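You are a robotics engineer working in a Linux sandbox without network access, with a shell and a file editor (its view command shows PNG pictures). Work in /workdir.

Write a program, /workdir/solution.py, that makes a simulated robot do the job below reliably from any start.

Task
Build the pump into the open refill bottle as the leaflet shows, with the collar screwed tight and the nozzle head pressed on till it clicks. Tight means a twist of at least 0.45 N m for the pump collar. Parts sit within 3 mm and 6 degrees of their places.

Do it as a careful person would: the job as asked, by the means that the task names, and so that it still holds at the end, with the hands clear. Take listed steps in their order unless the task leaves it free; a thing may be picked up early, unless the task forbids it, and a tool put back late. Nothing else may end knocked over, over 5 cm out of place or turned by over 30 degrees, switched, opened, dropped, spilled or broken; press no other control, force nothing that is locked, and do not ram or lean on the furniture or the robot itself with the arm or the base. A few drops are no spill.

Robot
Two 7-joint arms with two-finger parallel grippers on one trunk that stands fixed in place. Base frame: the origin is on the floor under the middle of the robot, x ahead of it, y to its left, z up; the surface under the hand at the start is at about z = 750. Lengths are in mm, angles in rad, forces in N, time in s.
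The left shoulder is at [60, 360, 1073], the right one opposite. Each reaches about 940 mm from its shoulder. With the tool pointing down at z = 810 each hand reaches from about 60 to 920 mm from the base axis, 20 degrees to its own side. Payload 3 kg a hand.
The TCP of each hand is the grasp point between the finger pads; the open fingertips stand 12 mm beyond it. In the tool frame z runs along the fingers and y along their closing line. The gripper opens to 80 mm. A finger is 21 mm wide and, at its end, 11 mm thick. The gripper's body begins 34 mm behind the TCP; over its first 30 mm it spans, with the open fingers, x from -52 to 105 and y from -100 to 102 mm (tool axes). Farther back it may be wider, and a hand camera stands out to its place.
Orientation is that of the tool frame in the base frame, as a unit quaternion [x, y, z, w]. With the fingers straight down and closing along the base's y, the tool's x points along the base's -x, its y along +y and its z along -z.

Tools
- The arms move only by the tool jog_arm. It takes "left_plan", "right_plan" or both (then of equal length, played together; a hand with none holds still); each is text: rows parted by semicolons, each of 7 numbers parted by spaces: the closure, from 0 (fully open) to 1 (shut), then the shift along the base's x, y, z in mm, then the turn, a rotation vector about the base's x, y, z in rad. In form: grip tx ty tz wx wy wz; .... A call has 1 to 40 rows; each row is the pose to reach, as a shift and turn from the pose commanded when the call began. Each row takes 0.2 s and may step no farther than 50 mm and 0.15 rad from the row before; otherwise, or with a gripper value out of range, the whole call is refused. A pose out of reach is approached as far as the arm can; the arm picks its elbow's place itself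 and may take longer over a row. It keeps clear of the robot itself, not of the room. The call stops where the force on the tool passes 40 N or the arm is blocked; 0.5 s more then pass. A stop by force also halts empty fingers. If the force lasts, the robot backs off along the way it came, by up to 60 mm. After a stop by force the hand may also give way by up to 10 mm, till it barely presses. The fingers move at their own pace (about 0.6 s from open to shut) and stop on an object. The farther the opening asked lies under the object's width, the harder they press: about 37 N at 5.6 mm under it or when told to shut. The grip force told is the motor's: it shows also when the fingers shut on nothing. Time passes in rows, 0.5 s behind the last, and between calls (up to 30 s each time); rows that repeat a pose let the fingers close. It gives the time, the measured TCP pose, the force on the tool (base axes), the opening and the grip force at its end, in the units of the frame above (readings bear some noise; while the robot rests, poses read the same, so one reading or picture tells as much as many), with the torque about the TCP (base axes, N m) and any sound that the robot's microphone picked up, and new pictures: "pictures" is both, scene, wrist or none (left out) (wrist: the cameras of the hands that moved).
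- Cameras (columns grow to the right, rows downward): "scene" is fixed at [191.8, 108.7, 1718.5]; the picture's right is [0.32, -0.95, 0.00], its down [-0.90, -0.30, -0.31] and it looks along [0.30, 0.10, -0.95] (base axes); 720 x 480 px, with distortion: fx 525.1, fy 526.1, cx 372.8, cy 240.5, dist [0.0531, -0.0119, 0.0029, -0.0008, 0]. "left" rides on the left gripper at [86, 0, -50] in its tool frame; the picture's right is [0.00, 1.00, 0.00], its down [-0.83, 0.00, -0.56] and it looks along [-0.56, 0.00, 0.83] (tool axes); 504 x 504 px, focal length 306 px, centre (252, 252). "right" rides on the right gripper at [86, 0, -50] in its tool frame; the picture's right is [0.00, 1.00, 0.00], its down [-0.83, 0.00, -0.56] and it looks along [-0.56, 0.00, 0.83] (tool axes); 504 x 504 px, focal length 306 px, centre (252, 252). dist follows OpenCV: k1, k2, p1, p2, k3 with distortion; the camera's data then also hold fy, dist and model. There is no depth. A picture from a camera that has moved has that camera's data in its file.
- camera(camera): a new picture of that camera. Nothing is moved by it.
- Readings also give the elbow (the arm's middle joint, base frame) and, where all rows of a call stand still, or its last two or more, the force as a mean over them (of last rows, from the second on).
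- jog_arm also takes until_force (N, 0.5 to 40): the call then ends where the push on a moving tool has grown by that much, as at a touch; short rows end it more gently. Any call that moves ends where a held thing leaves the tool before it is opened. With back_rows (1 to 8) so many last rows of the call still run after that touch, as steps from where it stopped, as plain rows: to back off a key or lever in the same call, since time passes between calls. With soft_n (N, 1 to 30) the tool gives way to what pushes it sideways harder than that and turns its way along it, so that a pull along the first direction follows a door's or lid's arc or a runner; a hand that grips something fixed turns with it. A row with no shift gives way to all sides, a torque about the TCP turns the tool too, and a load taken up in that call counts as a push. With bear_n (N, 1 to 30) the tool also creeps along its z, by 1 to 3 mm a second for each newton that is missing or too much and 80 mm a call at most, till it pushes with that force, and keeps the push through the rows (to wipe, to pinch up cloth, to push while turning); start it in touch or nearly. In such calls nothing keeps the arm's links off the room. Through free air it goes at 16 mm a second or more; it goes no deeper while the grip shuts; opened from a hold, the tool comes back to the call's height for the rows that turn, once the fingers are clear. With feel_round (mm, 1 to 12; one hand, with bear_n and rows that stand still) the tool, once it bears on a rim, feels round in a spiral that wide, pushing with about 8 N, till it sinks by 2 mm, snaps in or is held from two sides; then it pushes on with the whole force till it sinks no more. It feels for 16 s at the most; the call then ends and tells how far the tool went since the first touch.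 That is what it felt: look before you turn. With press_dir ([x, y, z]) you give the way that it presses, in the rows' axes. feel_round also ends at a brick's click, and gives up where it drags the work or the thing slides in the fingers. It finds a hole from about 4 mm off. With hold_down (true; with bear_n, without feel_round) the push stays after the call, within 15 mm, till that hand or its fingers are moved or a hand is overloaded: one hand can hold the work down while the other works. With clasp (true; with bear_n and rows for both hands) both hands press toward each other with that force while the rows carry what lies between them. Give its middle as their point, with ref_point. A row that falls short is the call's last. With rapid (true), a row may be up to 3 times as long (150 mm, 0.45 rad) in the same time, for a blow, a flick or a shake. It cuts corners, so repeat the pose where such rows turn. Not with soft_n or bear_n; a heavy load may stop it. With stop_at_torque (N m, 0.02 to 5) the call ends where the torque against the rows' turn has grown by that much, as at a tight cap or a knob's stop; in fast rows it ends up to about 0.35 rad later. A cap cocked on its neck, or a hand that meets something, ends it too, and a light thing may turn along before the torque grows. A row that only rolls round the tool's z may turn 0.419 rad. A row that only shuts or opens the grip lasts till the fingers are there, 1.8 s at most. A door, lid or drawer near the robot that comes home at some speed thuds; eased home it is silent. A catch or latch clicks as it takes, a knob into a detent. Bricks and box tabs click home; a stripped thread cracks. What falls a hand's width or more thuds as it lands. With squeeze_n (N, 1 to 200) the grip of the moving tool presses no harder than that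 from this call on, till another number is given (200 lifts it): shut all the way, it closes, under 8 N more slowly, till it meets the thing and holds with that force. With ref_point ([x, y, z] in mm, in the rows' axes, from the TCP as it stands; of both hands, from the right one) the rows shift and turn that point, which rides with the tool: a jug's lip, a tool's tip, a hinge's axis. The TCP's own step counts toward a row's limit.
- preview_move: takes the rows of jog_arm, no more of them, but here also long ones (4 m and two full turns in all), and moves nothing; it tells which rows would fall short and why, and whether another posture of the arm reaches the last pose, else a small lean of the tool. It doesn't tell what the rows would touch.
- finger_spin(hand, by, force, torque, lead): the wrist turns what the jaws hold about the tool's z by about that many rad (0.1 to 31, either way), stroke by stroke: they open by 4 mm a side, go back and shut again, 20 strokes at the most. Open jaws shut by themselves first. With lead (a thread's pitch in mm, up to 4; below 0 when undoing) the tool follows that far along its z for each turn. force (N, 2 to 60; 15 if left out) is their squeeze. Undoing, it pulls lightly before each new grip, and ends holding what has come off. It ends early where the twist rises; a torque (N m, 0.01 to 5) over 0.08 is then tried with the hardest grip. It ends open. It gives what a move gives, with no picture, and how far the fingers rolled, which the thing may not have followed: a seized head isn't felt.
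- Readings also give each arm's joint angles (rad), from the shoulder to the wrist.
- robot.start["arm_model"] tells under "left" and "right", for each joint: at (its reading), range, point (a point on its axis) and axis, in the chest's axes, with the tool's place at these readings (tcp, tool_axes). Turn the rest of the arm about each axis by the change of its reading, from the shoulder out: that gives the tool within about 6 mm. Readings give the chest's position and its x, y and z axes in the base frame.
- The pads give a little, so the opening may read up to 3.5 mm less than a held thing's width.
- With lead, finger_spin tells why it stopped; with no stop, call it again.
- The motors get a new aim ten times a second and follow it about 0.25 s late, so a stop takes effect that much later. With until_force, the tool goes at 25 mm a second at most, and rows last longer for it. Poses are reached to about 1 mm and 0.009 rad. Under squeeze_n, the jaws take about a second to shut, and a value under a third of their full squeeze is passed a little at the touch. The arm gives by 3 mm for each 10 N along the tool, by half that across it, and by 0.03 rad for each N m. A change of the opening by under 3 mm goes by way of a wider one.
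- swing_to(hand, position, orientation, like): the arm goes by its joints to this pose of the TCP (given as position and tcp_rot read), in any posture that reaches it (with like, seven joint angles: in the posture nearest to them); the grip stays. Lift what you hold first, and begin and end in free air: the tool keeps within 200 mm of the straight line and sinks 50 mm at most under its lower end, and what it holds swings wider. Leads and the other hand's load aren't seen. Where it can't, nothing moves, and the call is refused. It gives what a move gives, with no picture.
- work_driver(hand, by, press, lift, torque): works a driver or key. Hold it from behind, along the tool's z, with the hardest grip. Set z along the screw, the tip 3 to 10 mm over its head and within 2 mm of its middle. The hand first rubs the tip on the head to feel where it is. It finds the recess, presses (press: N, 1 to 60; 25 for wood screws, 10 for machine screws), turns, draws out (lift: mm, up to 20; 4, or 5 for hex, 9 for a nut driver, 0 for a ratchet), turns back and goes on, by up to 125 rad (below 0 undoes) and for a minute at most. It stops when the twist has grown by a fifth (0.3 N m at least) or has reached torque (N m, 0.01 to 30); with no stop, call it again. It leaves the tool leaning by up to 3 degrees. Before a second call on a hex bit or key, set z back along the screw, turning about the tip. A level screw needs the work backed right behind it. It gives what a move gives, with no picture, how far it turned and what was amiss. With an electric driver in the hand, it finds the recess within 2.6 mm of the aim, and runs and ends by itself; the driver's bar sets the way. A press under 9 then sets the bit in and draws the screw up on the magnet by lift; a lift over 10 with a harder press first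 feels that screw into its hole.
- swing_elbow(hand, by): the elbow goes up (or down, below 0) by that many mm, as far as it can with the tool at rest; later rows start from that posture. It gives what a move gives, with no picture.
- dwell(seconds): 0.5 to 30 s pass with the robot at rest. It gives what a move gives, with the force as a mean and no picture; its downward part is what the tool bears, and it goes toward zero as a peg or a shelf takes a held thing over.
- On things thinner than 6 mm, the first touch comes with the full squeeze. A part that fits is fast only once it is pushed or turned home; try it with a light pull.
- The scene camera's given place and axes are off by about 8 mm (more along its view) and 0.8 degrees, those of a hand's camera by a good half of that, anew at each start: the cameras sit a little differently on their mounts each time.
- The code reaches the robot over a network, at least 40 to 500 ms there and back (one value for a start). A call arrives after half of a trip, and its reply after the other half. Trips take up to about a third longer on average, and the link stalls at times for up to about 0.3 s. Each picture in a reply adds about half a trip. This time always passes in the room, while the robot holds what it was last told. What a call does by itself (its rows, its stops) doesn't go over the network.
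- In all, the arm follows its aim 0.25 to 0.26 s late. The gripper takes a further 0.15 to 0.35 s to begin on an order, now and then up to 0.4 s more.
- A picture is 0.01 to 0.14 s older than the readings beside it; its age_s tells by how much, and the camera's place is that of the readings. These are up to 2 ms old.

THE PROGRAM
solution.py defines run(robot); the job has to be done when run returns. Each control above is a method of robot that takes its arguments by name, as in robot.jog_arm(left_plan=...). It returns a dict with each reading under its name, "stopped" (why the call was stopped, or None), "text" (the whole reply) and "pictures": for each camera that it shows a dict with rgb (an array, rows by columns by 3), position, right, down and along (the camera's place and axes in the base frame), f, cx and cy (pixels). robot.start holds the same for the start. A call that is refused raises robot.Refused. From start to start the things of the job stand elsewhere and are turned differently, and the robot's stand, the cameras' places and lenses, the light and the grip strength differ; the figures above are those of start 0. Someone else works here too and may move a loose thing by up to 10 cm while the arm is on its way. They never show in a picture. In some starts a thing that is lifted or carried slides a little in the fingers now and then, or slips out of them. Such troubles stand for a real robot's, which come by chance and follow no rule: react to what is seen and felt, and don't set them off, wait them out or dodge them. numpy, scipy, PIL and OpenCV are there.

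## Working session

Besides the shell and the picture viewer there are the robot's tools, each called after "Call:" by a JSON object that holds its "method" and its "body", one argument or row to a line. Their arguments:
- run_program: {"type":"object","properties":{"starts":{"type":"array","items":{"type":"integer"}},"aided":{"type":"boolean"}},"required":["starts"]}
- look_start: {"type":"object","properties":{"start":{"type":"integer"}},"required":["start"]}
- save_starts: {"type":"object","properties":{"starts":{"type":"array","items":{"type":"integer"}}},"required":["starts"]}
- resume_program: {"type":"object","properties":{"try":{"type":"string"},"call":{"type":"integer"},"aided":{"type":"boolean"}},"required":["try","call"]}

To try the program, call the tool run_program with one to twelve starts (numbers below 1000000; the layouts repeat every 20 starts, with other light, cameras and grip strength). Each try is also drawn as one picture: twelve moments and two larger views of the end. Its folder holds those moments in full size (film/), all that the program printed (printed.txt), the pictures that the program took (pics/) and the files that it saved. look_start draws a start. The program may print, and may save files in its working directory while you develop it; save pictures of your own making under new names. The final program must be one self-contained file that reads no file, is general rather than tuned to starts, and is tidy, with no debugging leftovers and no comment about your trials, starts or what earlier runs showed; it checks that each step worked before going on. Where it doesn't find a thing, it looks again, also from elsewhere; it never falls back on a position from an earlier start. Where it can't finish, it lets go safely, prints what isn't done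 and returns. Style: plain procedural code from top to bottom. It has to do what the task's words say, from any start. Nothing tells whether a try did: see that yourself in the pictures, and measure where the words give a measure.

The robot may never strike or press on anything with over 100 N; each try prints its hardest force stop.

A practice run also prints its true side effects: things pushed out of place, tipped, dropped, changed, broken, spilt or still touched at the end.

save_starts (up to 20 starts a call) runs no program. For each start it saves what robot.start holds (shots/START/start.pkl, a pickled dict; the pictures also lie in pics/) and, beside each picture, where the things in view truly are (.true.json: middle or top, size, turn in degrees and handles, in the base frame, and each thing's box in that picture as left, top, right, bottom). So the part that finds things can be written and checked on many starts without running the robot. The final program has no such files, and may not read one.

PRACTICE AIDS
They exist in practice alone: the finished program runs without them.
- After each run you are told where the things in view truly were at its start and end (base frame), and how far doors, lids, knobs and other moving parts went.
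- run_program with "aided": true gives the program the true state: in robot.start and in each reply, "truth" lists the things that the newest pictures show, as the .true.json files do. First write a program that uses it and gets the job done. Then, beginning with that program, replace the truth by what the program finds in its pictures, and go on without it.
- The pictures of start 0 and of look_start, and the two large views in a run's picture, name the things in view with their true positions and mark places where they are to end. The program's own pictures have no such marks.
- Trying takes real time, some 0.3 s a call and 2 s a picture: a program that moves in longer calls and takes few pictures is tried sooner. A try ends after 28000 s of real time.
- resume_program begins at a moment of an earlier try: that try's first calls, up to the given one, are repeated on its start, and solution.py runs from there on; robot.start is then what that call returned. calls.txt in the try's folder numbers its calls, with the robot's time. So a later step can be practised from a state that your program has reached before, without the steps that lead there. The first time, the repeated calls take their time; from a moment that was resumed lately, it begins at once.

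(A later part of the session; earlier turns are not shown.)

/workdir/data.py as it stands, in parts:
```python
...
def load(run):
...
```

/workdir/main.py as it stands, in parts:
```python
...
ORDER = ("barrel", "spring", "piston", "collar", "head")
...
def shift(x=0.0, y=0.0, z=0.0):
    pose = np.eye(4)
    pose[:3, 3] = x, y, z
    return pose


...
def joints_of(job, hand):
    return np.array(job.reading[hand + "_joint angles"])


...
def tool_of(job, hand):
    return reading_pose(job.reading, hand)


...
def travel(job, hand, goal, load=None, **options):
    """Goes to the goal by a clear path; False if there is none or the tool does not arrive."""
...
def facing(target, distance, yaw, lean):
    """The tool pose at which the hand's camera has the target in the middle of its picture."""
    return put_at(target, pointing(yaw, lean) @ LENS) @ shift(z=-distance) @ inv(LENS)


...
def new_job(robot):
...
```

Call:
{"method": "run_program", "body": {
  "starts": [210,211,212,213,214,215,216,217,218,219]
}}

```text
start 210: the program ran to its end; ended at 487 s after 252 calls; force stops 0; side effects: none; picture: runs/027_start210/film.png
truly, at the start (base frame, mm): pump barrel middle [490.0, 154.0, 782.0], turned -90.0 degrees; pump spring middle [375.0, -73.0, 776.0], turned -115.0 degrees; pump piston middle [600.0, -231.0, 776.0], turned 2.0 degrees; pump collar middle [463.0, -125.0, 774.0], turned 150.0 degrees; nozzle head middle [628.0, -111.0, 761.0], turned 131.0 degrees; refill bottle middle [493.0, 29.0, 826.0], turned -90.0 degrees; pump board middle [483.0, 29.0, 766.0], turned -90.0 degrees; pump leaflet middle [837.0, -58.0, 883.0], turned -93.0 degrees; bottle brush middle [478.0, -495.0, 812.0], turned -90.0 degrees; long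 peg middle [593.0, -435.0, 795.0], turned -90.0 degrees; long peg middle [593.0, -495.0, 795.0], turned -90.0 degrees; short peg middle [518.0, -450.0, 780.0], turned -90.0 degrees; long peg middle [593.0, -555.0, 795.0], turned -90.0 degrees; short peg middle [518.0, -540.0, 780.0], turned -90.0 degrees; washed cap middle [411.0, -435.0, 767.0], turned -90.0 degrees; peg board middle [503.0, -495.0, 764.0], turned -90.0 degrees
truly, at the end (base frame, mm): pump piston middle [493.0, 28.0, 926.0], turned -3.0 degrees; pump collar middle [493.0, 28.0, 900.0], turned -23.0 degrees; nozzle head middle [493.0, 14.0, 951.0], turned -92.0 degrees; bottle brush middle [478.0, -495.0, 812.0], turned -90.0 degrees; washed cap middle [411.0, -435.0, 767.0], turned -90.0 degrees; washed cap middle [411.0, -495.0, 767.0], turned -90.0 degrees; short peg middle [518.0, -450.0, 780.0], turned -90.0 degrees; long peg middle [593.0, -435.0, 795.0], turned -90.0 degrees; washed cap middle [411.0, -555.0, 767.0], turned -90.0 degrees; lens box middle [408.0, 535.0, 759.0], turned -86.0 degrees; short peg middle [518.0, -540.0, 780.0], turned -90.0 degrees; long peg middle [593.0, -495.0, 795.0], turned -90.0 degrees; peg board middle [503.0, -495.0, 764.0], turned -90.0 degrees; wipes box middle [513.0, 530.0, 758.0], turned -95.0 degrees; long peg middle [593.0, -555.0, 795.0], turned -90.0 degrees

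start 211: the program ran to its end; ended at 445 s after 261 calls; force stops 0; side effects: none; picture: runs/027_start211/film.png
truly, at the start (base frame, mm): pump barrel middle [640.0, 254.0, 782.0], turned -90.0 degrees; pump spring middle [584.0, 321.0, 776.0], turned -45.0 degrees; pump piston middle [701.0, -127.0, 776.0], turned 139.0 degrees; pump collar middle [719.0, 115.0, 774.0], turned -96.0 degrees; nozzle head middle [637.0, 4.0, 767.0], turned 147.0 degrees; washed cap middle [561.0, -335.0, 767.0], turned -90.0 degrees; bottle brush middle [628.0, -395.0, 812.0], turned -90.0 degrees; short peg middle [668.0, -350.0, 780.0], turned -90.0 degrees; washed cap middle [561.0, -395.0, 767.0], turned -90.0 degrees; refill bottle middle [643.0, 129.0, 826.0], turned -90.0 degrees; long peg middle [743.0, -335.0, 795.0], turned -90.0 degrees
truly, at the end (base frame, mm): pump barrel middle [643.0, 127.0, 839.0], turned 91.0 degrees; pump piston middle [643.0, 127.0, 926.0], turned 124.0 degrees; pump collar middle [719.0, 115.0, 774.0], turned -96.0 degrees; nozzle head middle [637.0, 4.0, 767.0], turned 147.0 degrees; bottle brush middle [628.0, -395.0, 812.0], turned -90.0 degrees; washed cap middle [561.0, -395.0, 767.0], turned -90.0 degrees; washed cap middle [561.0, -455.0, 767.0], turned -90.0 degrees; washed cap middle [561.0, -335.0, 767.0], turned -90.0 degrees; short peg middle [668.0, -440.0, 780.0], turned -90.0 degrees; short peg middle [668.0, -350.0, 780.0], turned -90.0 degrees
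truly, parts that move: brown mailer right inner wall turns from 90 (shut) to 0 (open) degrees: -0 at the start, -0 to -0 on the way, -0 at the end; brown mailer right wall top turns from 90 (shut) to 0 (open) degrees: -0 at the start, -0 to -0 on the way, -0 at the end
Not done: piston, collar, head; the piston is nowhere to be seen

start 212: the program ran to its end; ended at 731 s after 310 calls; force stops 0; side effects: none; picture: runs/027_start212/film.png
truly, at the start (base frame, mm): pump barrel middle [490.0, 204.0, 782.0], turned -90.0 degrees; pump spring middle [547.0, 121.0, 776.0], turned -122.0 degrees; pump piston middle [448.0, -174.0, 776.0], turned 52.0 degrees; pump collar middle [606.0, 27.0, 774.0], turned 153.0 degrees; nozzle head middle [499.0, -111.0, 767.0], turned 179.0 degrees; pump leaflet middle [793.0, 182.0, 883.0], turned -103.0 degrees; long peg middle [593.0, -385.0, 795.0], turned -90.0 degrees; refill bottle middle [493.0, 79.0, 826.0], turned -90.0 degrees; bottle brush middle [478.0, -445.0, 812.0], turned -90.0 degrees; short peg middle [518.0, -400.0, 780.0], turned -90.0 degrees; washed cap middle [411.0, -385.0, 767.0], turned -90.0 degrees; long peg middle [593.0, -445.0, 795.0], turned -90.0 degrees; pump board middle [483.0, 79.0, 766.0], turned -90.0 degrees; peg board middle [503.0, -445.0, 764.0], turned -90.0 degrees; washed cap middle [411.0, -445.0, 767.0], turned -90.0 degrees; short peg middle [518.0, -490.0, 780.0], turned -90.0 degrees
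truly, at the end (base frame, mm): pump piston middle [492.0, 79.0, 926.0], turned 50.0 degrees; pump collar middle [492.0, 79.0, 900.0], turned -69.0 degrees; nozzle head middle [492.0, 65.0, 951.0], turned -92.0 degrees; bottle brush middle [478.0, -445.0, 812.0], turned -90.0 degrees; washed cap middle [411.0, -385.0, 767.0], turned -90.0 degrees; washed cap middle [411.0, -445.0, 767.0], turned -90.0 degrees; short peg middle [518.0, -400.0, 780.0], turned -90.0 degrees; washed cap middle [411.0, -505.0, 767.0], turned -90.0 degrees; short peg middle [518.0, -490.0, 780.0], turned -90.0 degrees; long peg middle [593.0, -385.0, 795.0], turned -90.0 degrees; long peg middle [593.0, -445.0, 795.0], turned -90.0 degrees; peg board middle [503.0, -445.0, 764.0], turned -90.0 degrees; long peg middle [593.0, -505.0, 795.0], turned -90.0 degrees; lens box middle [408.0, 585.0, 759.0], turned -86.0 degrees; wipes box middle [513.0, 580.0, 758.0], turned -95.0 degrees

start 213: the program ran to its end; ended at 1052 s after 485 calls; force stops 0; side effects: none; picture: runs/027_start213/film.png
truly, at the start (base frame, mm): pump barrel middle [540.0, 154.0, 782.0], turned -90.0 degrees; pump spring middle [498.0, -80.0, 776.0], turned 126.0 degrees; pump piston middle [607.0, 6.0, 782.0], turned 34.0 degrees; pump collar middle [626.0, -77.0, 774.0], turned -171.0 degrees; nozzle head middle [432.0, -132.0, 767.0], turned -122.0 degrees; long peg middle [643.0, -435.0, 795.0], turned -90.0 degrees; bottle brush middle [528.0, -495.0, 812.0], turned -90.0 degrees; short peg middle [568.0, -450.0, 780.0], turned -90.0 degrees; refill bottle middle [543.0, 29.0, 826.0], turned -90.0 degrees; long peg middle [643.0, -495.0, 795.0], turned -90.0 degrees; washed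 cap middle [461.0, -435.0, 767.0], turned -90.0 degrees; peg board middle [553.0, -495.0, 764.0], turned -90.0 degrees; long peg middle [643.0, -555.0, 795.0], turned -90.0 degrees; short peg middle [568.0, -540.0, 780.0], turned -90.0 degrees; washed cap middle [461.0, -495.0, 767.0], turned -90.0 degrees; pump board middle [533.0, 29.0, 766.0], turned -90.0 degrees
truly, at the end (base frame, mm): pump piston middle [544.0, 29.0, 926.0], turned 172.0 degrees; pump collar middle [543.0, 29.0, 900.0], turned 27.0 degrees; nozzle head middle [543.0, 14.0, 952.0], turned -92.0 degrees; bottle brush middle [528.0, -495.0, 812.0], turned -90.0 degrees; washed cap middle [461.0, -435.0, 767.0], turned -90.0 degrees; washed cap middle [461.0, -495.0, 767.0], turned -90.0 degrees; short peg middle [568.0, -450.0, 780.0], turned -90.0 degrees; lens box middle [458.0, 535.0, 759.0], turned -86.0 degrees; washed cap middle [461.0, -555.0, 767.0], turned -90.0 degrees; short peg middle [568.0, -540.0, 780.0], turned -90.0 degrees; peg board middle [553.0, -495.0, 764.0], turned -90.0 degrees; long peg middle [643.0, -435.0, 795.0], turned -90.0 degrees; wipes box middle [563.0, 530.0, 758.0], turned -95.0 degrees; long peg middle [643.0, -495.0, 795.0], turned -90.0 degrees; long peg middle [643.0, -555.0, 795.0], turned -90.0 degrees

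start 214: the program ran to its end; ended at 559 s after 245 calls; force stops 0; side effects: none; picture: runs/027_start214/film.png
truly, at the start (base frame, mm): pump barrel middle [490.0, 154.0, 782.0], turned -90.0 degrees; pump spring middle [549.0, -33.0, 776.0], turned -8.0 degrees; pump piston middle [462.0, -201.0, 776.0], turned 165.0 degrees; pump collar middle [597.0, 30.0, 774.0], turned -175.0 degrees; nozzle head middle [604.0, -102.0, 767.0], turned -42.0 degrees; refill bottle middle [493.0, 29.0, 826.0], turned -90.0 degrees; long peg middle [593.0, -435.0, 795.0], turned -90.0 degrees; pump board middle [483.0, 29.0, 766.0], turned -90.0 degrees; short peg middle [518.0, -450.0, 780.0], turned -90.0 degrees; long peg middle [593.0, -495.0, 795.0], turned -90.0 degrees; pump leaflet middle [830.0, 63.0, 883.0], turned -89.0 degrees
truly, at the end (base frame, mm): pump piston middle [493.0, 29.0, 926.0], turned 134.0 degrees; pump collar middle [493.0, 29.0, 900.0], turned -96.0 degrees; nozzle head middle [492.0, 15.0, 952.0], turned -91.0 degrees; bottle brush middle [478.0, -495.0, 812.0], turned -90.0 degrees; washed cap middle [411.0, -435.0, 767.0], turned -90.0 degrees; washed cap middle [411.0, -495.0, 767.0], turned -90.0 degrees; short peg middle [518.0, -450.0, 780.0], turned -90.0 degrees; washed cap middle [411.0, -555.0, 767.0], turned -90.0 degrees; long peg middle [593.0, -435.0, 795.0], turned -90.0 degrees; lens box middle [408.0, 535.0, 759.0], turned -86.0 degrees; short peg middle [518.0, -540.0, 780.0], turned -90.0 degrees; peg board middle [503.0, -495.0, 764.0], turned -90.0 degrees; long peg middle [593.0, -495.0, 795.0], turned -90.0 degrees; wipes box middle [513.0, 530.0, 758.0], turned -95.0 degrees; long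 peg middle [593.0, -555.0, 795.0], turned -90.0 degrees

start 215: the program ran to its end; ended at 561 s after 246 calls; force stops 0; side effects: none; picture: runs/027_start215/film.png
truly, at the start (base frame, mm): pump barrel middle [590.0, 204.0, 782.0], turned -90.0 degrees; pump spring middle [579.0, -199.0, 770.0], turned 138.0 degrees; pump piston middle [554.0, -73.0, 782.0], turned 30.0 degrees; pump collar middle [659.0, 111.0, 774.0], turned 164.0 degrees; nozzle head middle [440.0, -36.0, 762.0], turned -122.0 degrees; bottle brush middle [578.0, -445.0, 812.0], turned -90.0 degrees; long peg middle [693.0, -385.0, 795.0], turned -90.0 degrees; short peg middle [618.0, -400.0, 780.0], turned -90.0 degrees; washed cap middle [511.0, -385.0, 767.0], turned -90.0 degrees; refill bottle middle [593.0, 79.0, 826.0], turned -90.0 degrees; long peg middle [693.0, -445.0, 795.0], turned -90.0 degrees; washed cap middle [511.0, -445.0, 767.0], turned -90.0 degrees; peg board middle [603.0, -445.0, 764.0], turned -90.0 degrees; short peg middle [618.0, -490.0, 780.0], turned -90.0 degrees; long peg middle [693.0, -505.0, 795.0], turned -90.0 degrees; pump board middle [583.0, 79.0, 766.0], turned -90.0 degrees
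truly, at the end (base frame, mm): pump piston middle [594.0, 79.0, 926.0], turned 10.0 degrees; pump collar middle [593.0, 79.0, 900.0], turned 77.0 degrees; nozzle head middle [593.0, 65.0, 951.0], turned -93.0 degrees; bottle brush middle [578.0, -445.0, 812.0], turned -90.0 degrees; washed cap middle [511.0, -385.0, 767.0], turned -90.0 degrees; washed cap middle [511.0, -445.0, 767.0], turned -90.0 degrees; washed cap middle [511.0, -505.0, 767.0], turned -90.0 degrees; short peg middle [618.0, -400.0, 780.0], turned -90.0 degrees; short peg middle [618.0, -490.0, 780.0], turned -90.0 degrees; lens box middle [508.0, 585.0, 759.0], turned -86.0 degrees; peg board middle [603.0, -445.0, 764.0], turned -90.0 degrees; long peg middle [693.0, -385.0, 795.0], turned -90.0 degrees

start 216: the program ran to its end; ended at 516 s after 251 calls; force stops 0; side effects: none; picture: runs/027_start216/film.png
truly, at the start (base frame, mm): pump barrel middle [490.0, 54.0, 782.0], turned -90.0 degrees; pump spring middle [495.0, -259.0, 776.0], turned 159.0 degrees; pump piston middle [588.0, -31.0, 782.0], turned 104.0 degrees; pump collar middle [344.0, -29.0, 771.0], turned 25.0 degrees; nozzle head middle [565.0, -279.0, 767.0], turned -74.0 degrees; refill bottle middle [493.0, -71.0, 826.0], turned -90.0 degrees; long peg middle [593.0, -535.0, 795.0], turned -90.0 degrees; short peg middle [518.0, -550.0, 780.0], turned -90.0 degrees; pump board middle [483.0, -71.0, 766.0], turned -90.0 degrees; washed cap middle [411.0, -535.0, 767.0], turned -90.0 degrees; long peg middle [593.0, -595.0, 795.0], turned -90.0 degrees; peg board middle [503.0, -595.0, 764.0], turned -90.0 degrees; washed cap middle [411.0, -595.0, 767.0], turned -90.0 degrees
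truly, at the end (base frame, mm): pump piston middle [493.0, -70.0, 926.0], turned -62.0 degrees; pump collar middle [493.0, -70.0, 900.0], turned -86.0 degrees; nozzle head middle [493.0, -84.0, 951.0], turned -91.0 degrees; bottle brush middle [478.0, -595.0, 812.0], turned -90.0 degrees; lens box middle [408.0, 435.0, 759.0], turned -86.0 degrees; washed cap middle [411.0, -535.0, 767.0], turned -90.0 degrees; wipes box middle [513.0, 430.0, 758.0], turned -95.0 degrees; short peg middle [518.0, -550.0, 780.0], turned -90.0 degrees; washed cap middle [411.0, -595.0, 767.0], turned -90.0 degrees; brown mailer right inner wall middle [446.0, 554.0, 751.0], turned to -0.0 degrees (shut 90.0, open 0.0); long peg middle [593.0, -535.0, 795.0], turned -90.0 degrees; brown mailer right wall top middle [446.0, 585.0, 751.0], turned to -0.0 degrees (shut 90.0, open 0.0); peg board middle [503.0, -595.0, 764.0], turned -90.0 degrees; long peg middle [593.0, -595.0, 795.0], turned -90.0 degrees; brown mailer right outer wall middle [446.0, 618.0, 751.0], turned to -0.0 degrees (shut 90.0, open 0.0); washed cap middle [411.0, -655.0, 767.0], turned -90.0 degrees
truly, parts that move: brown mailer right inner wall turns from 90 (shut) to 0 (open) degrees: -0 at the start, -0 to -0 on the way, -0 at the end; brown mailer right wall top turns from 90 (shut) to 0 (open) degrees: -0 at the start, -0 to -0 on the way, -0 at the end; brown mailer right outer wall turns from 90 (shut) to 0 (open) degrees: -0 at the start, -0 to -0 on the way, -0 at the end; brown mailer right front ear turns from 90 (shut) to 0 (open) degrees: -0 at the start, -0 to -0 on the way, -0 at the end

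start 217: the program ran to its end; ended at 526 s after 261 calls; force stops 0; side effects: none; picture: runs/027_start217/film.png
truly, at the start (base frame, mm): pump barrel middle [590.0, 104.0, 782.0], turned -90.0 degrees; pump spring middle [491.0, 94.0, 776.0], turned 178.0 degrees; pump piston middle [648.0, -98.0, 782.0], turned -149.0 degrees; pump collar middle [504.0, -209.0, 774.0], turned 112.0 degrees; nozzle head middle [663.0, -215.0, 767.0], turned 150.0 degrees; refill bottle middle [593.0, -21.0, 826.0], turned -90.0 degrees; pump board middle [583.0, -21.0, 766.0], turned -90.0 degrees; lens box middle [508.0, 485.0, 759.0], turned -86.0 degrees; washed cap middle [511.0, -485.0, 767.0], turned -90.0 degrees
truly, at the end (base frame, mm): pump piston middle [593.0, -21.0, 926.0], turned 122.0 degrees; pump collar middle [594.0, -20.0, 900.0], turned -92.0 degrees; nozzle head middle [593.0, -35.0, 952.0], turned -92.0 degrees; bottle brush middle [578.0, -545.0, 812.0], turned -90.0 degrees; washed cap middle [511.0, -485.0, 767.0], turned -90.0 degrees; lens box middle [508.0, 485.0, 759.0], turned -86.0 degrees; washed cap middle [511.0, -545.0, 767.0], turned -90.0 degrees; short peg middle [618.0, -500.0, 780.0], turned -90.0 degrees; washed cap middle [511.0, -605.0, 767.0], turned -90.0 degrees; wipes box middle [613.0, 480.0, 758.0], turned -95.0 degrees

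start 218: the program ran to its end; ended at 524 s after 254 calls; force stops 0; side effects: none; picture: runs/027_start218/film.png
truly, at the start (base frame, mm): pump barrel middle [490.0, 154.0, 782.0], turned -90.0 degrees; pump spring middle [564.0, 31.0, 776.0], turned -143.0 degrees; pump piston middle [363.0, 114.0, 782.0], turned -51.0 degrees; pump collar middle [365.0, 175.0, 774.0], turned 40.0 degrees; nozzle head middle [328.0, -17.0, 761.0], turned 94.0 degrees; refill bottle middle [493.0, 29.0, 826.0], turned -90.0 degrees; wipes box middle [513.0, 530.0, 758.0], turned -95.0 degrees; pump leaflet middle [811.0, -84.0, 883.0], turned -73.0 degrees; lens box middle [408.0, 535.0, 759.0], turned -86.0 degrees; pump board middle [483.0, 29.0, 766.0], turned -90.0 degrees; long peg middle [593.0, -435.0, 795.0], turned -90.0 degrees
truly, at the end (base frame, mm): pump piston middle [492.0, 29.0, 926.0], turned -33.0 degrees; pump collar middle [492.0, 29.0, 900.0], turned 144.0 degrees; nozzle head middle [492.0, 15.0, 952.0], turned -91.0 degrees; bottle brush middle [478.0, -495.0, 812.0], turned -90.0 degrees; washed cap middle [411.0, -435.0, 767.0], turned -90.0 degrees; washed cap middle [411.0, -495.0, 767.0], turned -90.0 degrees; short peg middle [518.0, -450.0, 780.0], turned -90.0 degrees; washed cap middle [411.0, -555.0, 767.0], turned -90.0 degrees; long peg middle [593.0, -435.0, 795.0], turned -90.0 degrees; lens box middle [408.0, 535.0, 759.0], turned -86.0 degrees; short peg middle [518.0, -540.0, 780.0], turned -90.0 degrees; long peg middle [593.0, -495.0, 795.0], turned -90.0 degrees; peg board middle [503.0, -495.0, 764.0], turned -90.0 degrees; wipes box middle [513.0, 530.0, 758.0], turned -95.0 degrees; long peg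 middle [593.0, -555.0, 795.0], turned -90.0 degrees

start 219: the program ran to its end; ended at 572 s after 251 calls; force stops 0; side effects: none; picture: runs/027_start219/film.png
truly, at the start (base frame, mm): pump barrel middle [440.0, 154.0, 782.0], turned -90.0 degrees; pump spring middle [534.0, 80.0, 776.0], turned 52.0 degrees; pump piston middle [581.0, -63.0, 776.0], turned 96.0 degrees; pump collar middle [347.0, 49.0, 774.0], turned -160.0 degrees; nozzle head middle [559.0, -143.0, 767.0], turned 69.0 degrees; pump leaflet middle [817.0, 2.0, 883.0], turned -91.0 degrees; refill bottle middle [443.0, 29.0, 826.0], turned -90.0 degrees; long peg middle [543.0, -435.0, 795.0], turned -90.0 degrees; pump board middle [433.0, 29.0, 766.0], turned -90.0 degrees; long peg middle [543.0, -495.0, 795.0], turned -90.0 degrees
truly, at the end (base frame, mm): pump piston middle [443.0, 29.0, 926.0], turned 97.0 degrees; pump collar middle [443.0, 30.0, 900.0], turned -17.0 degrees; nozzle head middle [443.0, 15.0, 951.0], turned -91.0 degrees; bottle brush middle [428.0, -495.0, 812.0], turned -90.0 degrees; washed cap middle [361.0, -435.0, 767.0], turned -90.0 degrees; short peg middle [468.0, -450.0, 780.0], turned -90.0 degrees; long peg middle [543.0, -435.0, 795.0], turned -90.0 degrees; washed cap middle [361.0, -495.0, 767.0], turned -90.0 degrees; long peg middle [543.0, -495.0, 795.0], turned -90.0 degrees; short peg middle [468.0, -540.0, 780.0], turned -90.0 degrees; peg board middle [453.0, -495.0, 764.0], turned -90.0 degrees; washed cap middle [361.0, -555.0, 767.0], turned -90.0 degrees; lens box middle [358.0, 535.0, 759.0], turned -86.0 degrees; wipes box middle [463.0, 530.0, 758.0], turned -95.0 degrees; long peg middle [543.0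, -555.0, 795.0], turned -90.0 degrees
```

```bash
cd /workdir; mkdir -p keep/211 keep/213; cp -r runs/027_start211/pics keep/211/; cp -r runs/027_start213/pics keep/213/; cp -r runs/027_start212/pics keep/212; ls runs/027_start211/pics | grep png | tr '\n' ' '; echo; sed -n '100,175p' runs/027_start211/calls.txt | awk '{printf "%s:%s:%s ",$1,$2,substr($4,1,4)}'; cat mont.py
```

```text
000_left.png 000_right.png 000_scene.png 006_left.png 009_left.png 013_left.png 016_left.png 020_left.png 025_left.png 031_right.png 035_right.png 038_right.png 042_right.png 047_right.png 054_left.png 057_left.png 076_left.png 077_right.png 093_left.png 097_left.png 103_left.png 106_left.png 121_left.png 122_right.png 138_left.png 141_left.png 147_right.png 150_right.png 161_right.png 162_left.png 180_left.png 231_right.png 234_right.png 238_right.png 241_right.png 245_right.png 251_left.png 254_left.png 257_left.png 260_left.png 264_left.png 267_left.png 270_left.png 273_left.png 278_right.png 282_right.png 285_right.png 288_right.png 291_right.png 294_right.png 
100:199.5:came 101:200.1:prev 102:205.5:jog_ 103:206.8:jog_ 104:208.7:jog_ 105:209.8:jog_ 106:210.8:jog_ 107:211.9:jog_ 108:213.0:jog_ 109:216.7:jog_ 110:218.5:jog_ 111:221.2:jog_ 112:221.5:prev 113:223.6:jog_ 114:223.8:came 115:224.2:prev 116:226.9:jog_ 117:227.0:came 118:230.7:prev 119:233.6:jog_ 120:233.9:prev 121:237.4:jog_ 122:237.6:came 123:237.9:prev 124:239.4:jog_ 125:239.5:came 126:240.8:jog_ 127:243.7:jog_ 128:247.0:jog_ 129:248.7:jog_ 130:249.0:prev 131:251.7:jog_ 132:259.2:prev 133:264.7:jog_ 134:264.9:came 135:265.2:came 136:267.3:prev 137:273.0:jog_ 138:274.3:jog_ 139:276.2:jog_ 140:277.2:jog_ 141:278.3:jog_ 142:279.4:jog_ 143:280.4:jog_ 144:283.4:jog_ 145:285.1:jog_ 146:287.8:jog_ 147:298.2:prev 148:302.3:jog_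 149:302.6:prev 150:306.9:jog_ 151:307.1:came 152:307.5:prev 153:308.0:prev 154:308.4:prev 155:308.9:prev 156:310.0:prev 157:310.5:prev 158:311.0:prev 159:311.4:prev 160:312.6:prev 161:313.1:prev 162:313.6:prev 163:314.1:prev 164:315.6:prev 165:316.2:prev 166:317.0:prev 167:317.5:prev 168:318.8:prev 169:319.3:prev 170:319.8:prev 171:320.3:prev 172:321.5:prev 173:322.0:prev 174:322.5:prev 175:322.9:prev import sys
from PIL import Image
def mont(files,out,cols=3,rot=True,scale=1):
    ims=[Image.open(f).convert('RGB') for f in files]
    if rot: ims=[m.rotate(180) if m.size==(504,504) else m for m in ims]
    if scale!=1: ims=[m.resize((int(m.width*scale),int(m.height*scale)),Image.LANCZOS) for m in ims]
    w=max(m.width for m in ims);h=max(m.height for m in ims)
    W=Image.new('RGB',(w*cols,h*((len(ims)+cols-1)//cols)))
    for i,m in enumerate(ims): W.paste(m,((i%cols)*w,(i//cols)*h))
    W.save(out)
if __name__=='__main__':
    mont(sys.argv[3:],'pics/m.png',int(sys.argv[1]),True,float(sys.argv[2]))
```

```bash
cd /workdir; sed -n '176,262p' runs/027_start211/calls.txt | awk '{printf "%s:%s:%s ",$1,$2,substr($4,1,4)}'; echo; for n in 138_left 141_left 147_right 150_right 161_right 162_left 180_left 231_right; do python -c "
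import json,numpy as np;p=json.load(open('keep/211/pics/$n.json'));print('$n',np.round(p['position']),np.round(p['along'],2),np.round(p['right'],2))"; done; python mont.py 3 0.8 keep/211/pics/{138_left,141_left,161_right,162_left,180_left,231_right}.png
```

```text
176:324.0:prev 177:324.4:prev 178:324.9:prev 179:325.3:prev 180:326.4:prev 181:326.9:prev 182:327.4:prev 183:327.9:prev 184:329.0:prev 185:330.3:jog_ 186:330.6:prev 187:331.1:prev 188:331.6:prev 189:332.0:prev 190:332.6:prev 191:333.5:prev 192:334.2:prev 193:334.8:prev 194:335.4:prev 195:336.0:prev 196:338.2:jog_ 197:342.5:swin 198:342.8:prev 199:346.3:jog_ 200:346.4:came 201:346.8:prev 202:348.5:jog_ 203:348.6:came 204:349.1:prev 205:352.4:jog_ 206:352.5:came 207:353.0:prev 208:356.3:jog_ 209:356.5:came 210:357.1:prev 211:362.2:jog_ 212:364.6:jog_ 213:364.8:came 214:373.9:prev 215:378.1:jog_ 216:378.4:prev 217:381.3:jog_ 218:381.4:came 219:381.8:prev 220:385.1:jog_ 221:385.3:came 222:385.7:prev 223:389.0:jog_ 224:389.1:came 225:389.6:prev 226:392.9:jog_ 227:393.1:came 228:393.5:prev 229:396.7:jog_ 230:396.9:came 231:397.3:prev 232:400.6:jog_ 233:400.8:came 234:401.2:prev 235:404.5:jog_ 236:404.6:came 237:405.1:prev 238:408.4:jog_ 239:408.6:came 240:408.9:prev 241:411.4:jog_ 242:411.6:prev 243:414.7:jog_ 244:414.8:came 245:415.3:prev 246:418.6:jog_ 247:418.8:came 248:419.2:prev 249:422.4:jog_ 250:422.6:came 251:423.0:prev 252:426.2:jog_ 253:426.4:came 254:430.8:prev 255:434.0:jog_ 256:434.2:came 257:434.6:prev 258:437.9:jog_ 259:438.1:came 260:441.5:prev 261:445.0:jog_ 
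138_left [ 634.  131. 1083.] [ 0.05 -0.03 -1.  ] [ 0.5   0.86 -0.  ]
141_left [ 597.  256. 1047.] [ 0.25 -0.67 -0.69] [0.94 0.34 0.  ]
147_right [ 677. -225.  963.] [ 0.4   0.4  -0.83] [-0.71  0.71  0.  ]
150_right [ 640. -188.  900.] [ 0.4   0.4  -0.83] [-0.71  0.71 -0.  ]
161_right [ 568.   86. 1032.] [ 0.49  0.27 -0.83] [-0.48  0.88  0.  ]
162_left [ 641.  304. 1074.] [ 0.   -0.78 -0.63] [-1. -0.  0.]
180_left [ 635.  132. 1123.] [ 0.05 -0.03 -1.  ] [ 0.5   0.87 -0.  ]
231_right [ 524.   20. 1184.] [ 0.25  0.   -0.97] [-0.  1.  0.]
```

View /workdir/runs/027_start211/film.png

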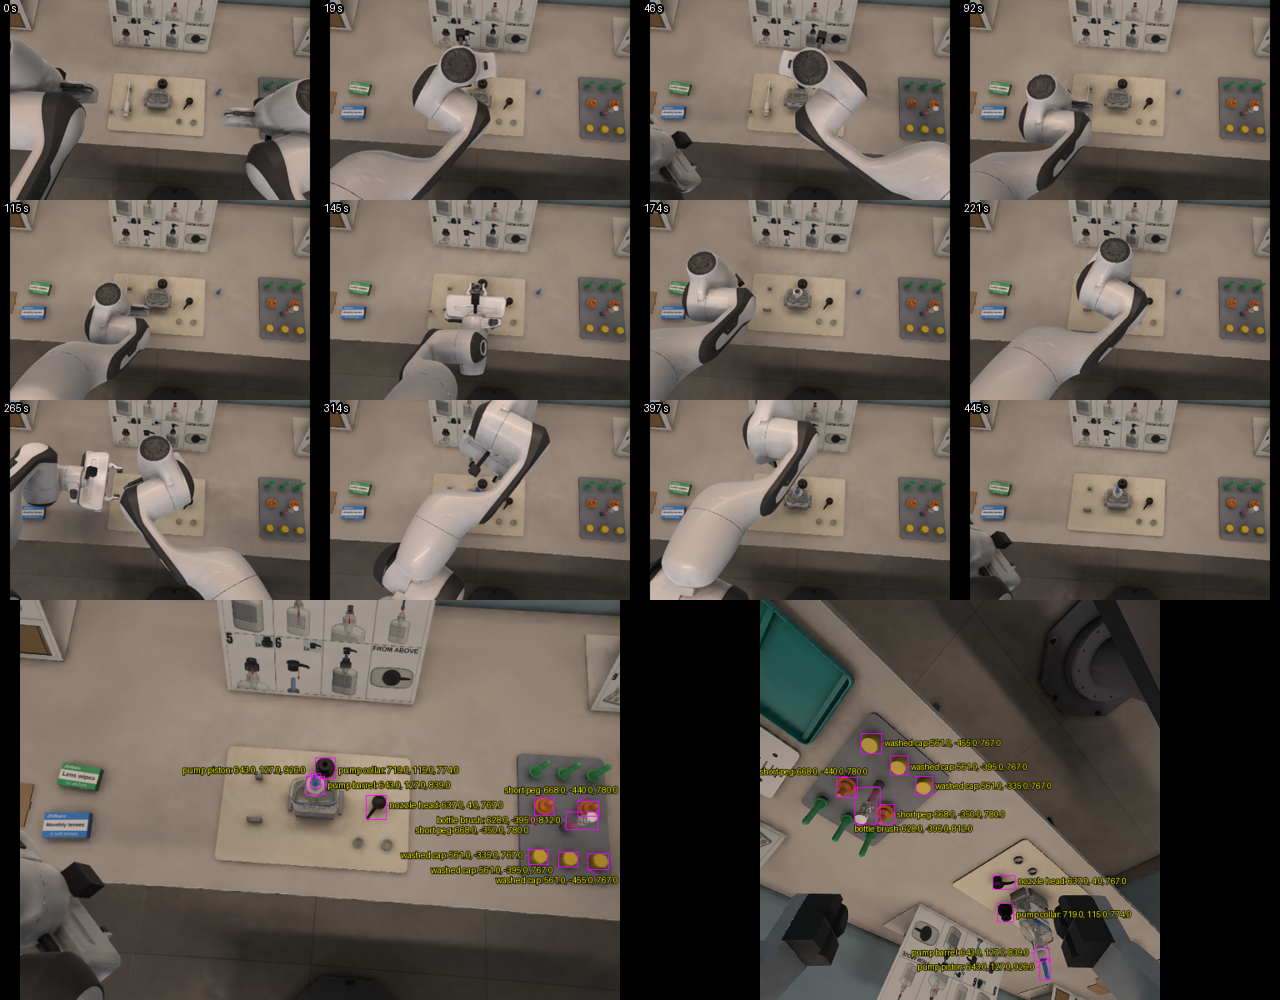

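```bash
cd /workdir; cat > exp4.py <<'E'
import main as M, numpy as np, pickle, sys
from types import SimpleNamespace as NS
np.set_printoptions(precision=2,suppress=True,linewidth=220)
class P:
    def __init__(s,robot,layout):
        s.r=robot; s.start=pickle.load(open(f'/workdir/shots/{layout}/start.pkl','rb')); s.Refused=robot.Refused; s.n=0
    def __getattr__(s,n):
        f=getattr(s.r,n)
        def g(**k):
            r=f(**k)
            if n=='preview_move' and 'every row is in reach' not in r['text']:
                s.n+=1
                if s.n<5: print('PREVIEW',len(list(k.values())[0].split(';')),r['text'][:500])
            return r
        return g
def run(robot):
    p=P(robot,11); job=M.new_job(p); job.reading=robot.start; job.built=list(M.ORDER[:3]); job.board=M.shift(633,129); job.leaflet=job.board@M.shift(260); job.axis=np.array([643.,127])
    print({h:(M.joints_of(job,h),M.tool_of(job,h)[:3,3],job.reading[h+'_elbow']) for h in M.HANDS}, job.rest_joints, p.start['arm_model']['left']['range'])
    for yaw in (70,40):
        print(yaw,M.travel(job,'left',M.facing([*job.axis,952],190,-np.radians(yaw),np.radians(12))))
E
printf "import sys; sys.path.insert(0,'/workdir')\nfrom exp4 import run\n" > solution.py
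```

```text
(no output)
```

Call:
{"method": "resume_program", "body": {
  "try": "027_start211",
  "call": 151
}}

```text
start 211: the program ran to its end; ended at 306 s after 4 calls; force stops 0; side effects: none; picture: runs/028_start211/film.png
truly, at the start (base frame, mm): pump barrel middle [640.0, 254.0, 782.0], turned -90.0 degrees; pump spring middle [584.0, 321.0, 776.0], turned -45.0 degrees; pump piston middle [701.0, -127.0, 776.0], turned 139.0 degrees; pump collar middle [719.0, 115.0, 774.0], turned -96.0 degrees; nozzle head middle [637.0, 4.0, 767.0], turned 147.0 degrees; washed cap middle [561.0, -335.0, 767.0], turned -90.0 degrees; bottle brush middle [628.0, -395.0, 812.0], turned -90.0 degrees; short peg middle [668.0, -350.0, 780.0], turned -90.0 degrees; washed cap middle [561.0, -395.0, 767.0], turned -90.0 degrees; refill bottle middle [643.0, 129.0, 826.0], turned -90.0 degrees; long peg middle [743.0, -335.0, 795.0], turned -90.0 degrees
truly, at the end (base frame, mm): pump barrel middle [642.0, 131.0, 839.0], turned 91.0 degrees; pump spring middle [628.0, 319.0, 763.0], turned 8.0 degrees; pump piston middle [605.0, 344.0, 760.0], turned 24.0 degrees; pump collar middle [719.0, 115.0, 774.0], turned -96.0 degrees; nozzle head middle [637.0, 4.0, 767.0], turned 148.0 degrees; refill bottle middle [643.0, 129.0, 826.0], turned -90.0 degrees; pump board middle [633.0, 129.0, 766.0], turned -90.0 degrees; bottle brush middle [628.0, -395.0, 812.0], turned -90.0 degrees; washed cap middle [561.0, -395.0, 767.0], turned -90.0 degrees; washed cap middle [561.0, -455.0, 767.0], turned -90.0 degrees; washed cap middle [561.0, -335.0, 767.0], turned -90.0 degrees; pump leaflet middle [984.0, 136.0, 883.0], turned -91.0 degrees
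truly, parts that move: brown mailer right inner wall turns from 90 (shut) to 0 (open) degrees: -0 at the start, -0 to -0 on the way, -0 at the end
{'left': (array([ 0.3 ,  1.  ,  0.34,  0.52, -0.32,  2.18, -0.07]), array([ 670.9,  113.3, 1061.8]), [346.2, 242.6, 1177.6]), 'right': (array([ 0.72, -0.89, -0.62,  2.5 , -0.48,  1.45, -0.43]), array([ 400.4, -400.7, 1142.2]), [-59.2, -528.5, 1324.2])} {'left': array([ 0.1 , -0.7 , -0.17,  2.55, -0.12,  1.28, -0.79]), 'right': array([ 0.11, -0.7 , -0.19,  2.56, -0.12,  1.28, -0.78])} [[-2.86234, 2.86234], [-1.72788, 1.72788], [-2.86234, 2.86234], [0.10472, 3.03687], [-2.86234, 2.86234], [-0.57596, 3.12414], [-3.64774, 2.07694]]
70 True
40 True
```

```bash
cd /workdir; cp main.py solution.py; cat > t10.py <<'E'
import pickle,glob,re,numpy as np
from collections import Counter
C=Counter(); ex={}; low=[]
for f in sorted(glob.glob('runs/*/log.pkl')):
    try: L=pickle.load(open(f,'rb'))
    except Exception: continue
    last=None
    for n,k,r,t in L:
        if 'left_joint angles' in r and n!='preview_move':
            last=r
            for h in('left','right'):
                if r[h+'_joint angles'][3]<0.85 and n=='jog_arm' and h+'_plan' in k: low.append((round(r[h+'_joint angles'][3],2),f[5:-8],t))
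        if n=='preview_move' and 'every row is in reach' not in r['text']:
            h=list(k)[0][:-5]; key=re.sub(r'[-\d.]+','#',r['text'])[:110]; C[key]+=1; ex[key]=(f[5:-8],t,last[h+'_joint angles'],r['text'][:330])
for k,c in C.most_common(6): print(c,ex[k])
print(len(glob.glob('runs/*/log.pkl')),len(low),sorted(low)[:25])
E
OMP_NUM_THREADS=1 python t10.py
```

```text
Traceback (most recent call last):
  File "/workdir/t10.py", line 8, in <module>
    for n,k,r,t in L:
        ^^^^^^^
ValueError: not enough values to unpack (expected 4, got 2)
```

View /workdir/runs/027_start213/film.png

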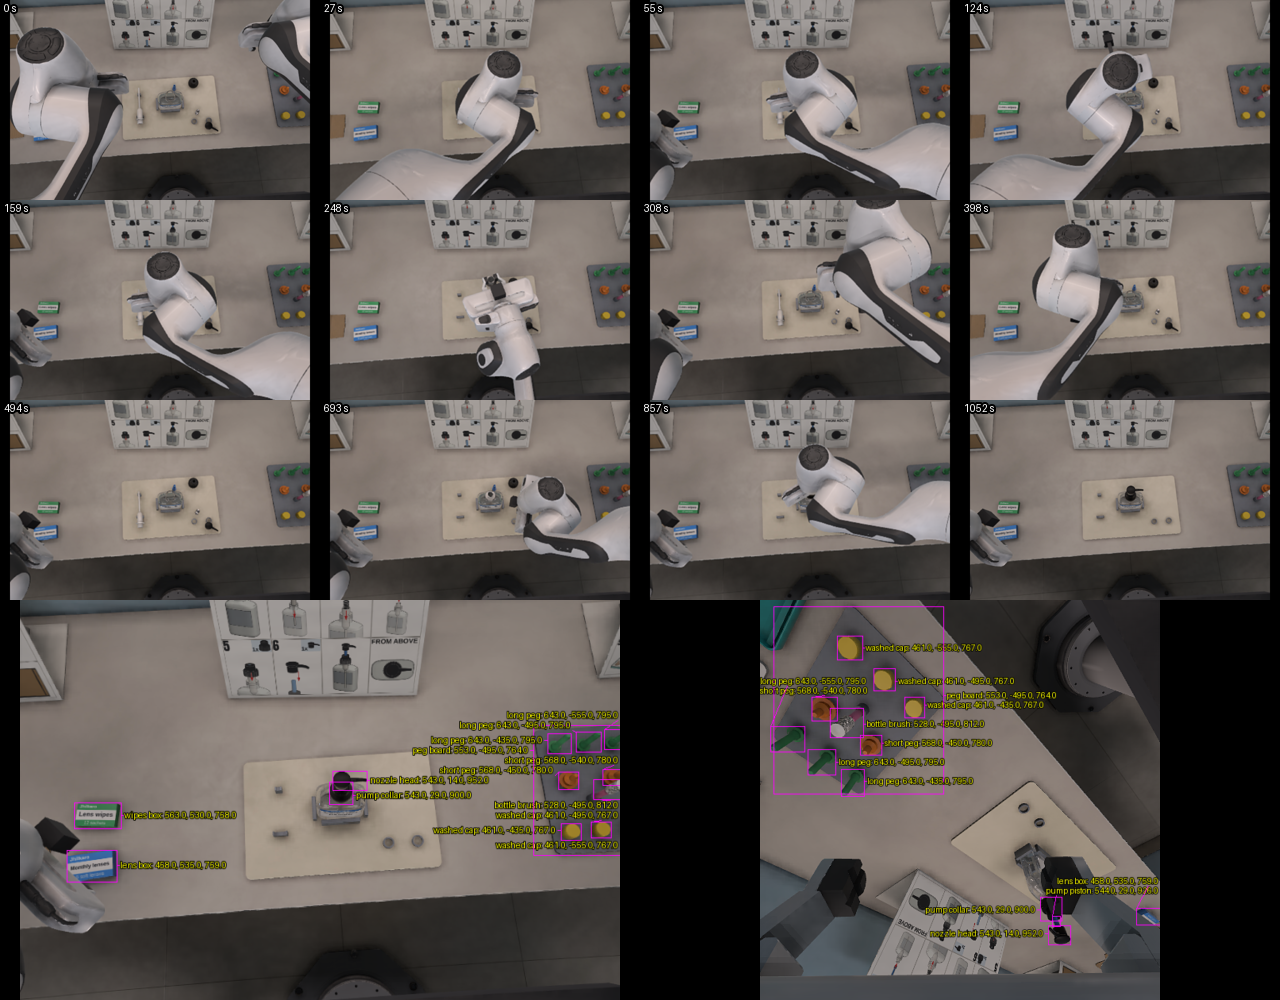

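```bash
cd /workdir; sed -i 's/    for n,k,r,t in L:/    for n,k,r,t in (e for e in L if len(e)==4):/' t10.py; OMP_NUM_THREADS=1 python t10.py; ls keep/213/pics | grep png | tr '\n' ' ' | sed 's/.png//g'; echo; sed -n '48,330p' runs/027_start213/calls.txt | awk '{printf "%s",substr($4,1,1); if ($4=="camera") printf "[%s:%d]",$1,$2}'
```

```text
5 ('014_start29', 'head held', [0.187, -0.712, -0.248, 2.55, -0.169, 1.292, -0.74], 'left hand would fall short: row 12, 13, 14, 15, 16, 17, 18, 19, 20, 21, 22, 23 (row 12: the arm would meet the other arm; short by 20.0 mm and 0.122 rad; another posture of the arm reaches the last pose)')
4 ('014_start23', 'collar released', [0.799, 0.23, 0.14, 2.26, -2.316, 1.018, -0.492], 'right hand would fall short: row 1, 2, 3, 4, 5, 6, 7, 8, 9, 10, 11, 12, 13, 14, 15, 16, 17, 18, 19, 20, 21, 22, 23, 24, 25 (row 1: the arm would meet the other arm; short by 22.0 mm and 0.122 rad; another posture of the arm reaches the last pose)')
4 ('014_start28', 'collar held', [0.391, -0.759, -0.41, 2.546, -0.288, 1.316, -0.625], 'left hand would fall short: row 12, 13, 14, 15, 16, 17, 18, 19, 20, 21, 22, 23, 24, 25 (row 12: the arm would meet the other arm; short by 16.0 mm and 0.14 rad; another posture of the arm reaches the last pose)')
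4 ('014_start33', 'collar held', [0.794, -0.942, -0.686, 2.517, -0.545, 1.456, -0.372], 'left hand would fall short: row 11, 12, 13, 14, 15, 16, 17, 18, 19, 20, 21, 22, 23, 24, 25, 26, 27, 28 (row 11: the arm would meet the other arm; short by 12.0 mm and 0.105 rad; another posture of the arm reaches the last pose)')
3 ('014_start29', 'head held', [0.187, -0.712, -0.248, 2.55, -0.169, 1.292, -0.74], 'left hand would fall short: row 11, 12, 13, 14, 15, 16, 17, 18, 19, 20, 21, 22, 23, 24, 25, 26 (row 11: the arm would meet the other arm; short by 27.0 mm and 0.14 rad; another posture of the arm reaches the last pose)')
3 ('014_start29', 'collar released', [1.15, -0.204, -0.276, 2.854, -2.719, 1.052, -0.241], 'left hand would fall short: row 8, 9, 10, 11, 12, 13, 14, 15, 16, 17, 18, 19, 20, 21, 22, 23, 24, 25, 26 (row 8: the arm would meet the other arm; short by 18.0 mm and 0.14 rad; another posture of the arm reaches the last pose)')
45 38 [(0.52, '015_start44', ' spring_in_barrel'), (0.55, '014_start24', 'collar hover'), (0.55, '019_start83', 'piston seen_in_bottle'), (0.56, '018_start83', 'piston seen_in_bottle'), (0.59, '016_start64', 'barrel seen_in_bottle'), (0.6, '025_start130', ''), (0.61, '016_start64', ' spring_in_barrel'), (0.61, '019_start88', 'collar seen_in_bottle'), (0.62, '014_start24', 'collar side'), (0.62, '025_start137', 'collar seen_in_bottle'), (0.63, '019_start88', ' spring_in_barrel'), (0.63, '019_start88', 'collar seen_in_bottle'), (0.63, '025_start137', ' spring_in_barrel'), (0.66, '021_start97', 'barrel seen_in_bottle'), (0.67, '020_start93', 'head seen_in_bottle'), (0.67, '025_start137', 'barrel seen_in_bottle'), (0.68, '025_start137', 'collar seen_in_bottle'), (0.68, '025_start137', 'collar seen_in_bottle'), (0.7, '016_start64', 'piston seen_in_bottle'),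 (0.71, '020_start91', 'collar seen_in_bottle'), (0.73, '018_start83', 'collar seen_in_bottle'), (0.73, '020_start91', 'collar seen_in_bottle'), (0.74, '019_start87', 'head seen_in_bottle'), (0.74, '020_start91', 'piston seen_in_bottle'), (0.75, '021_start97', 'barrel seen_in_bottle')]
000_left 000_right 000_scene 006_left 009_left 013_left 016_left 020_left 025_left 031_right 035_right 038_right 042_right 047_right 054_left 057_left 068_left 072_left 075_left 079_left 084_left 090_right 093_right 096_right 100_right 105_right 111_left 115_left 136_left 139_left 143_left 146_left 151_left 158_right 161_right 164_right 167_right 172_right 178_left 181_left 196_left 199_left 203_left 206_left 210_left 216_right 219_right 222_right 225_right 230_right 236_left 239_left 243_left 246_left 249_left 252_left 255_left 258_left 264_right 267_right 270_right 273_right 276_right 279_right 283_right 286_right 292_right 295_right 310_right 311_left 318_right 319_left 335_right 338_right 343_right 346_right 360_right 361_left 376_right 379_right 384_left 387_left 399_left 400_right 414_left 417_left 423_right 426_right 438_right 439_left 451_right 454_right 475_right 478_right 483_right 487_right 500_right 501_left 513_right 516_right 527_right 530_right 
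jjjjjjpjc[56:112]pjc[59:115]pjc[62:119]pjc[65:124]pjjc[69:133]pjpjc[74:141]pjc[77:144]pjc[80:148]pjc[83:152]pjjc[87:162]pjpjc[92:202]pjc[95:204]jjjjjpjjpjjjjjpjjc[113:273]pjc[116:276]pjc[119:280]pjc[122:285]pjjc[126:294]pjspjc[132:308]pjc[135:310]pjc[138:315]pjc[141:319]pjjc[145:328]pjpjc[150:368]pjc[153:371]jjjjjjjjjjpjjc[167:395]pjc[170:398]pjc[173:402]pjc[176:406]pjjc[180:415]pjpjc[185:424]pjc[188:426]pjc[191:430]pjc[194:435]pjjc[198:444]pjspjc[204:461]pjc[207:465]pjc[210:469]pjc[213:473]pjc[216:478]pjc[219:482]pjc[222:486]pjc[225:491]pjpjc[230:498]pjc[233:502]pjc[236:506]pjc[239:510]pjc[242:515]pjc[245:519]pjc[248:523]pjc[251:527]pjpjc[256:566]pjc[259:568]jjjjjjjjpjjpjc[273:601]c[274:601]pjpjpjc[281:622]c[282:623]pjjjjjjjjjjpjc[296:657]pjc[299:661]pjpjc[304:676]pjc[307:678]jjjjjjjjpjpjc[320:703]c[321:703]pjjjjjjjj
```

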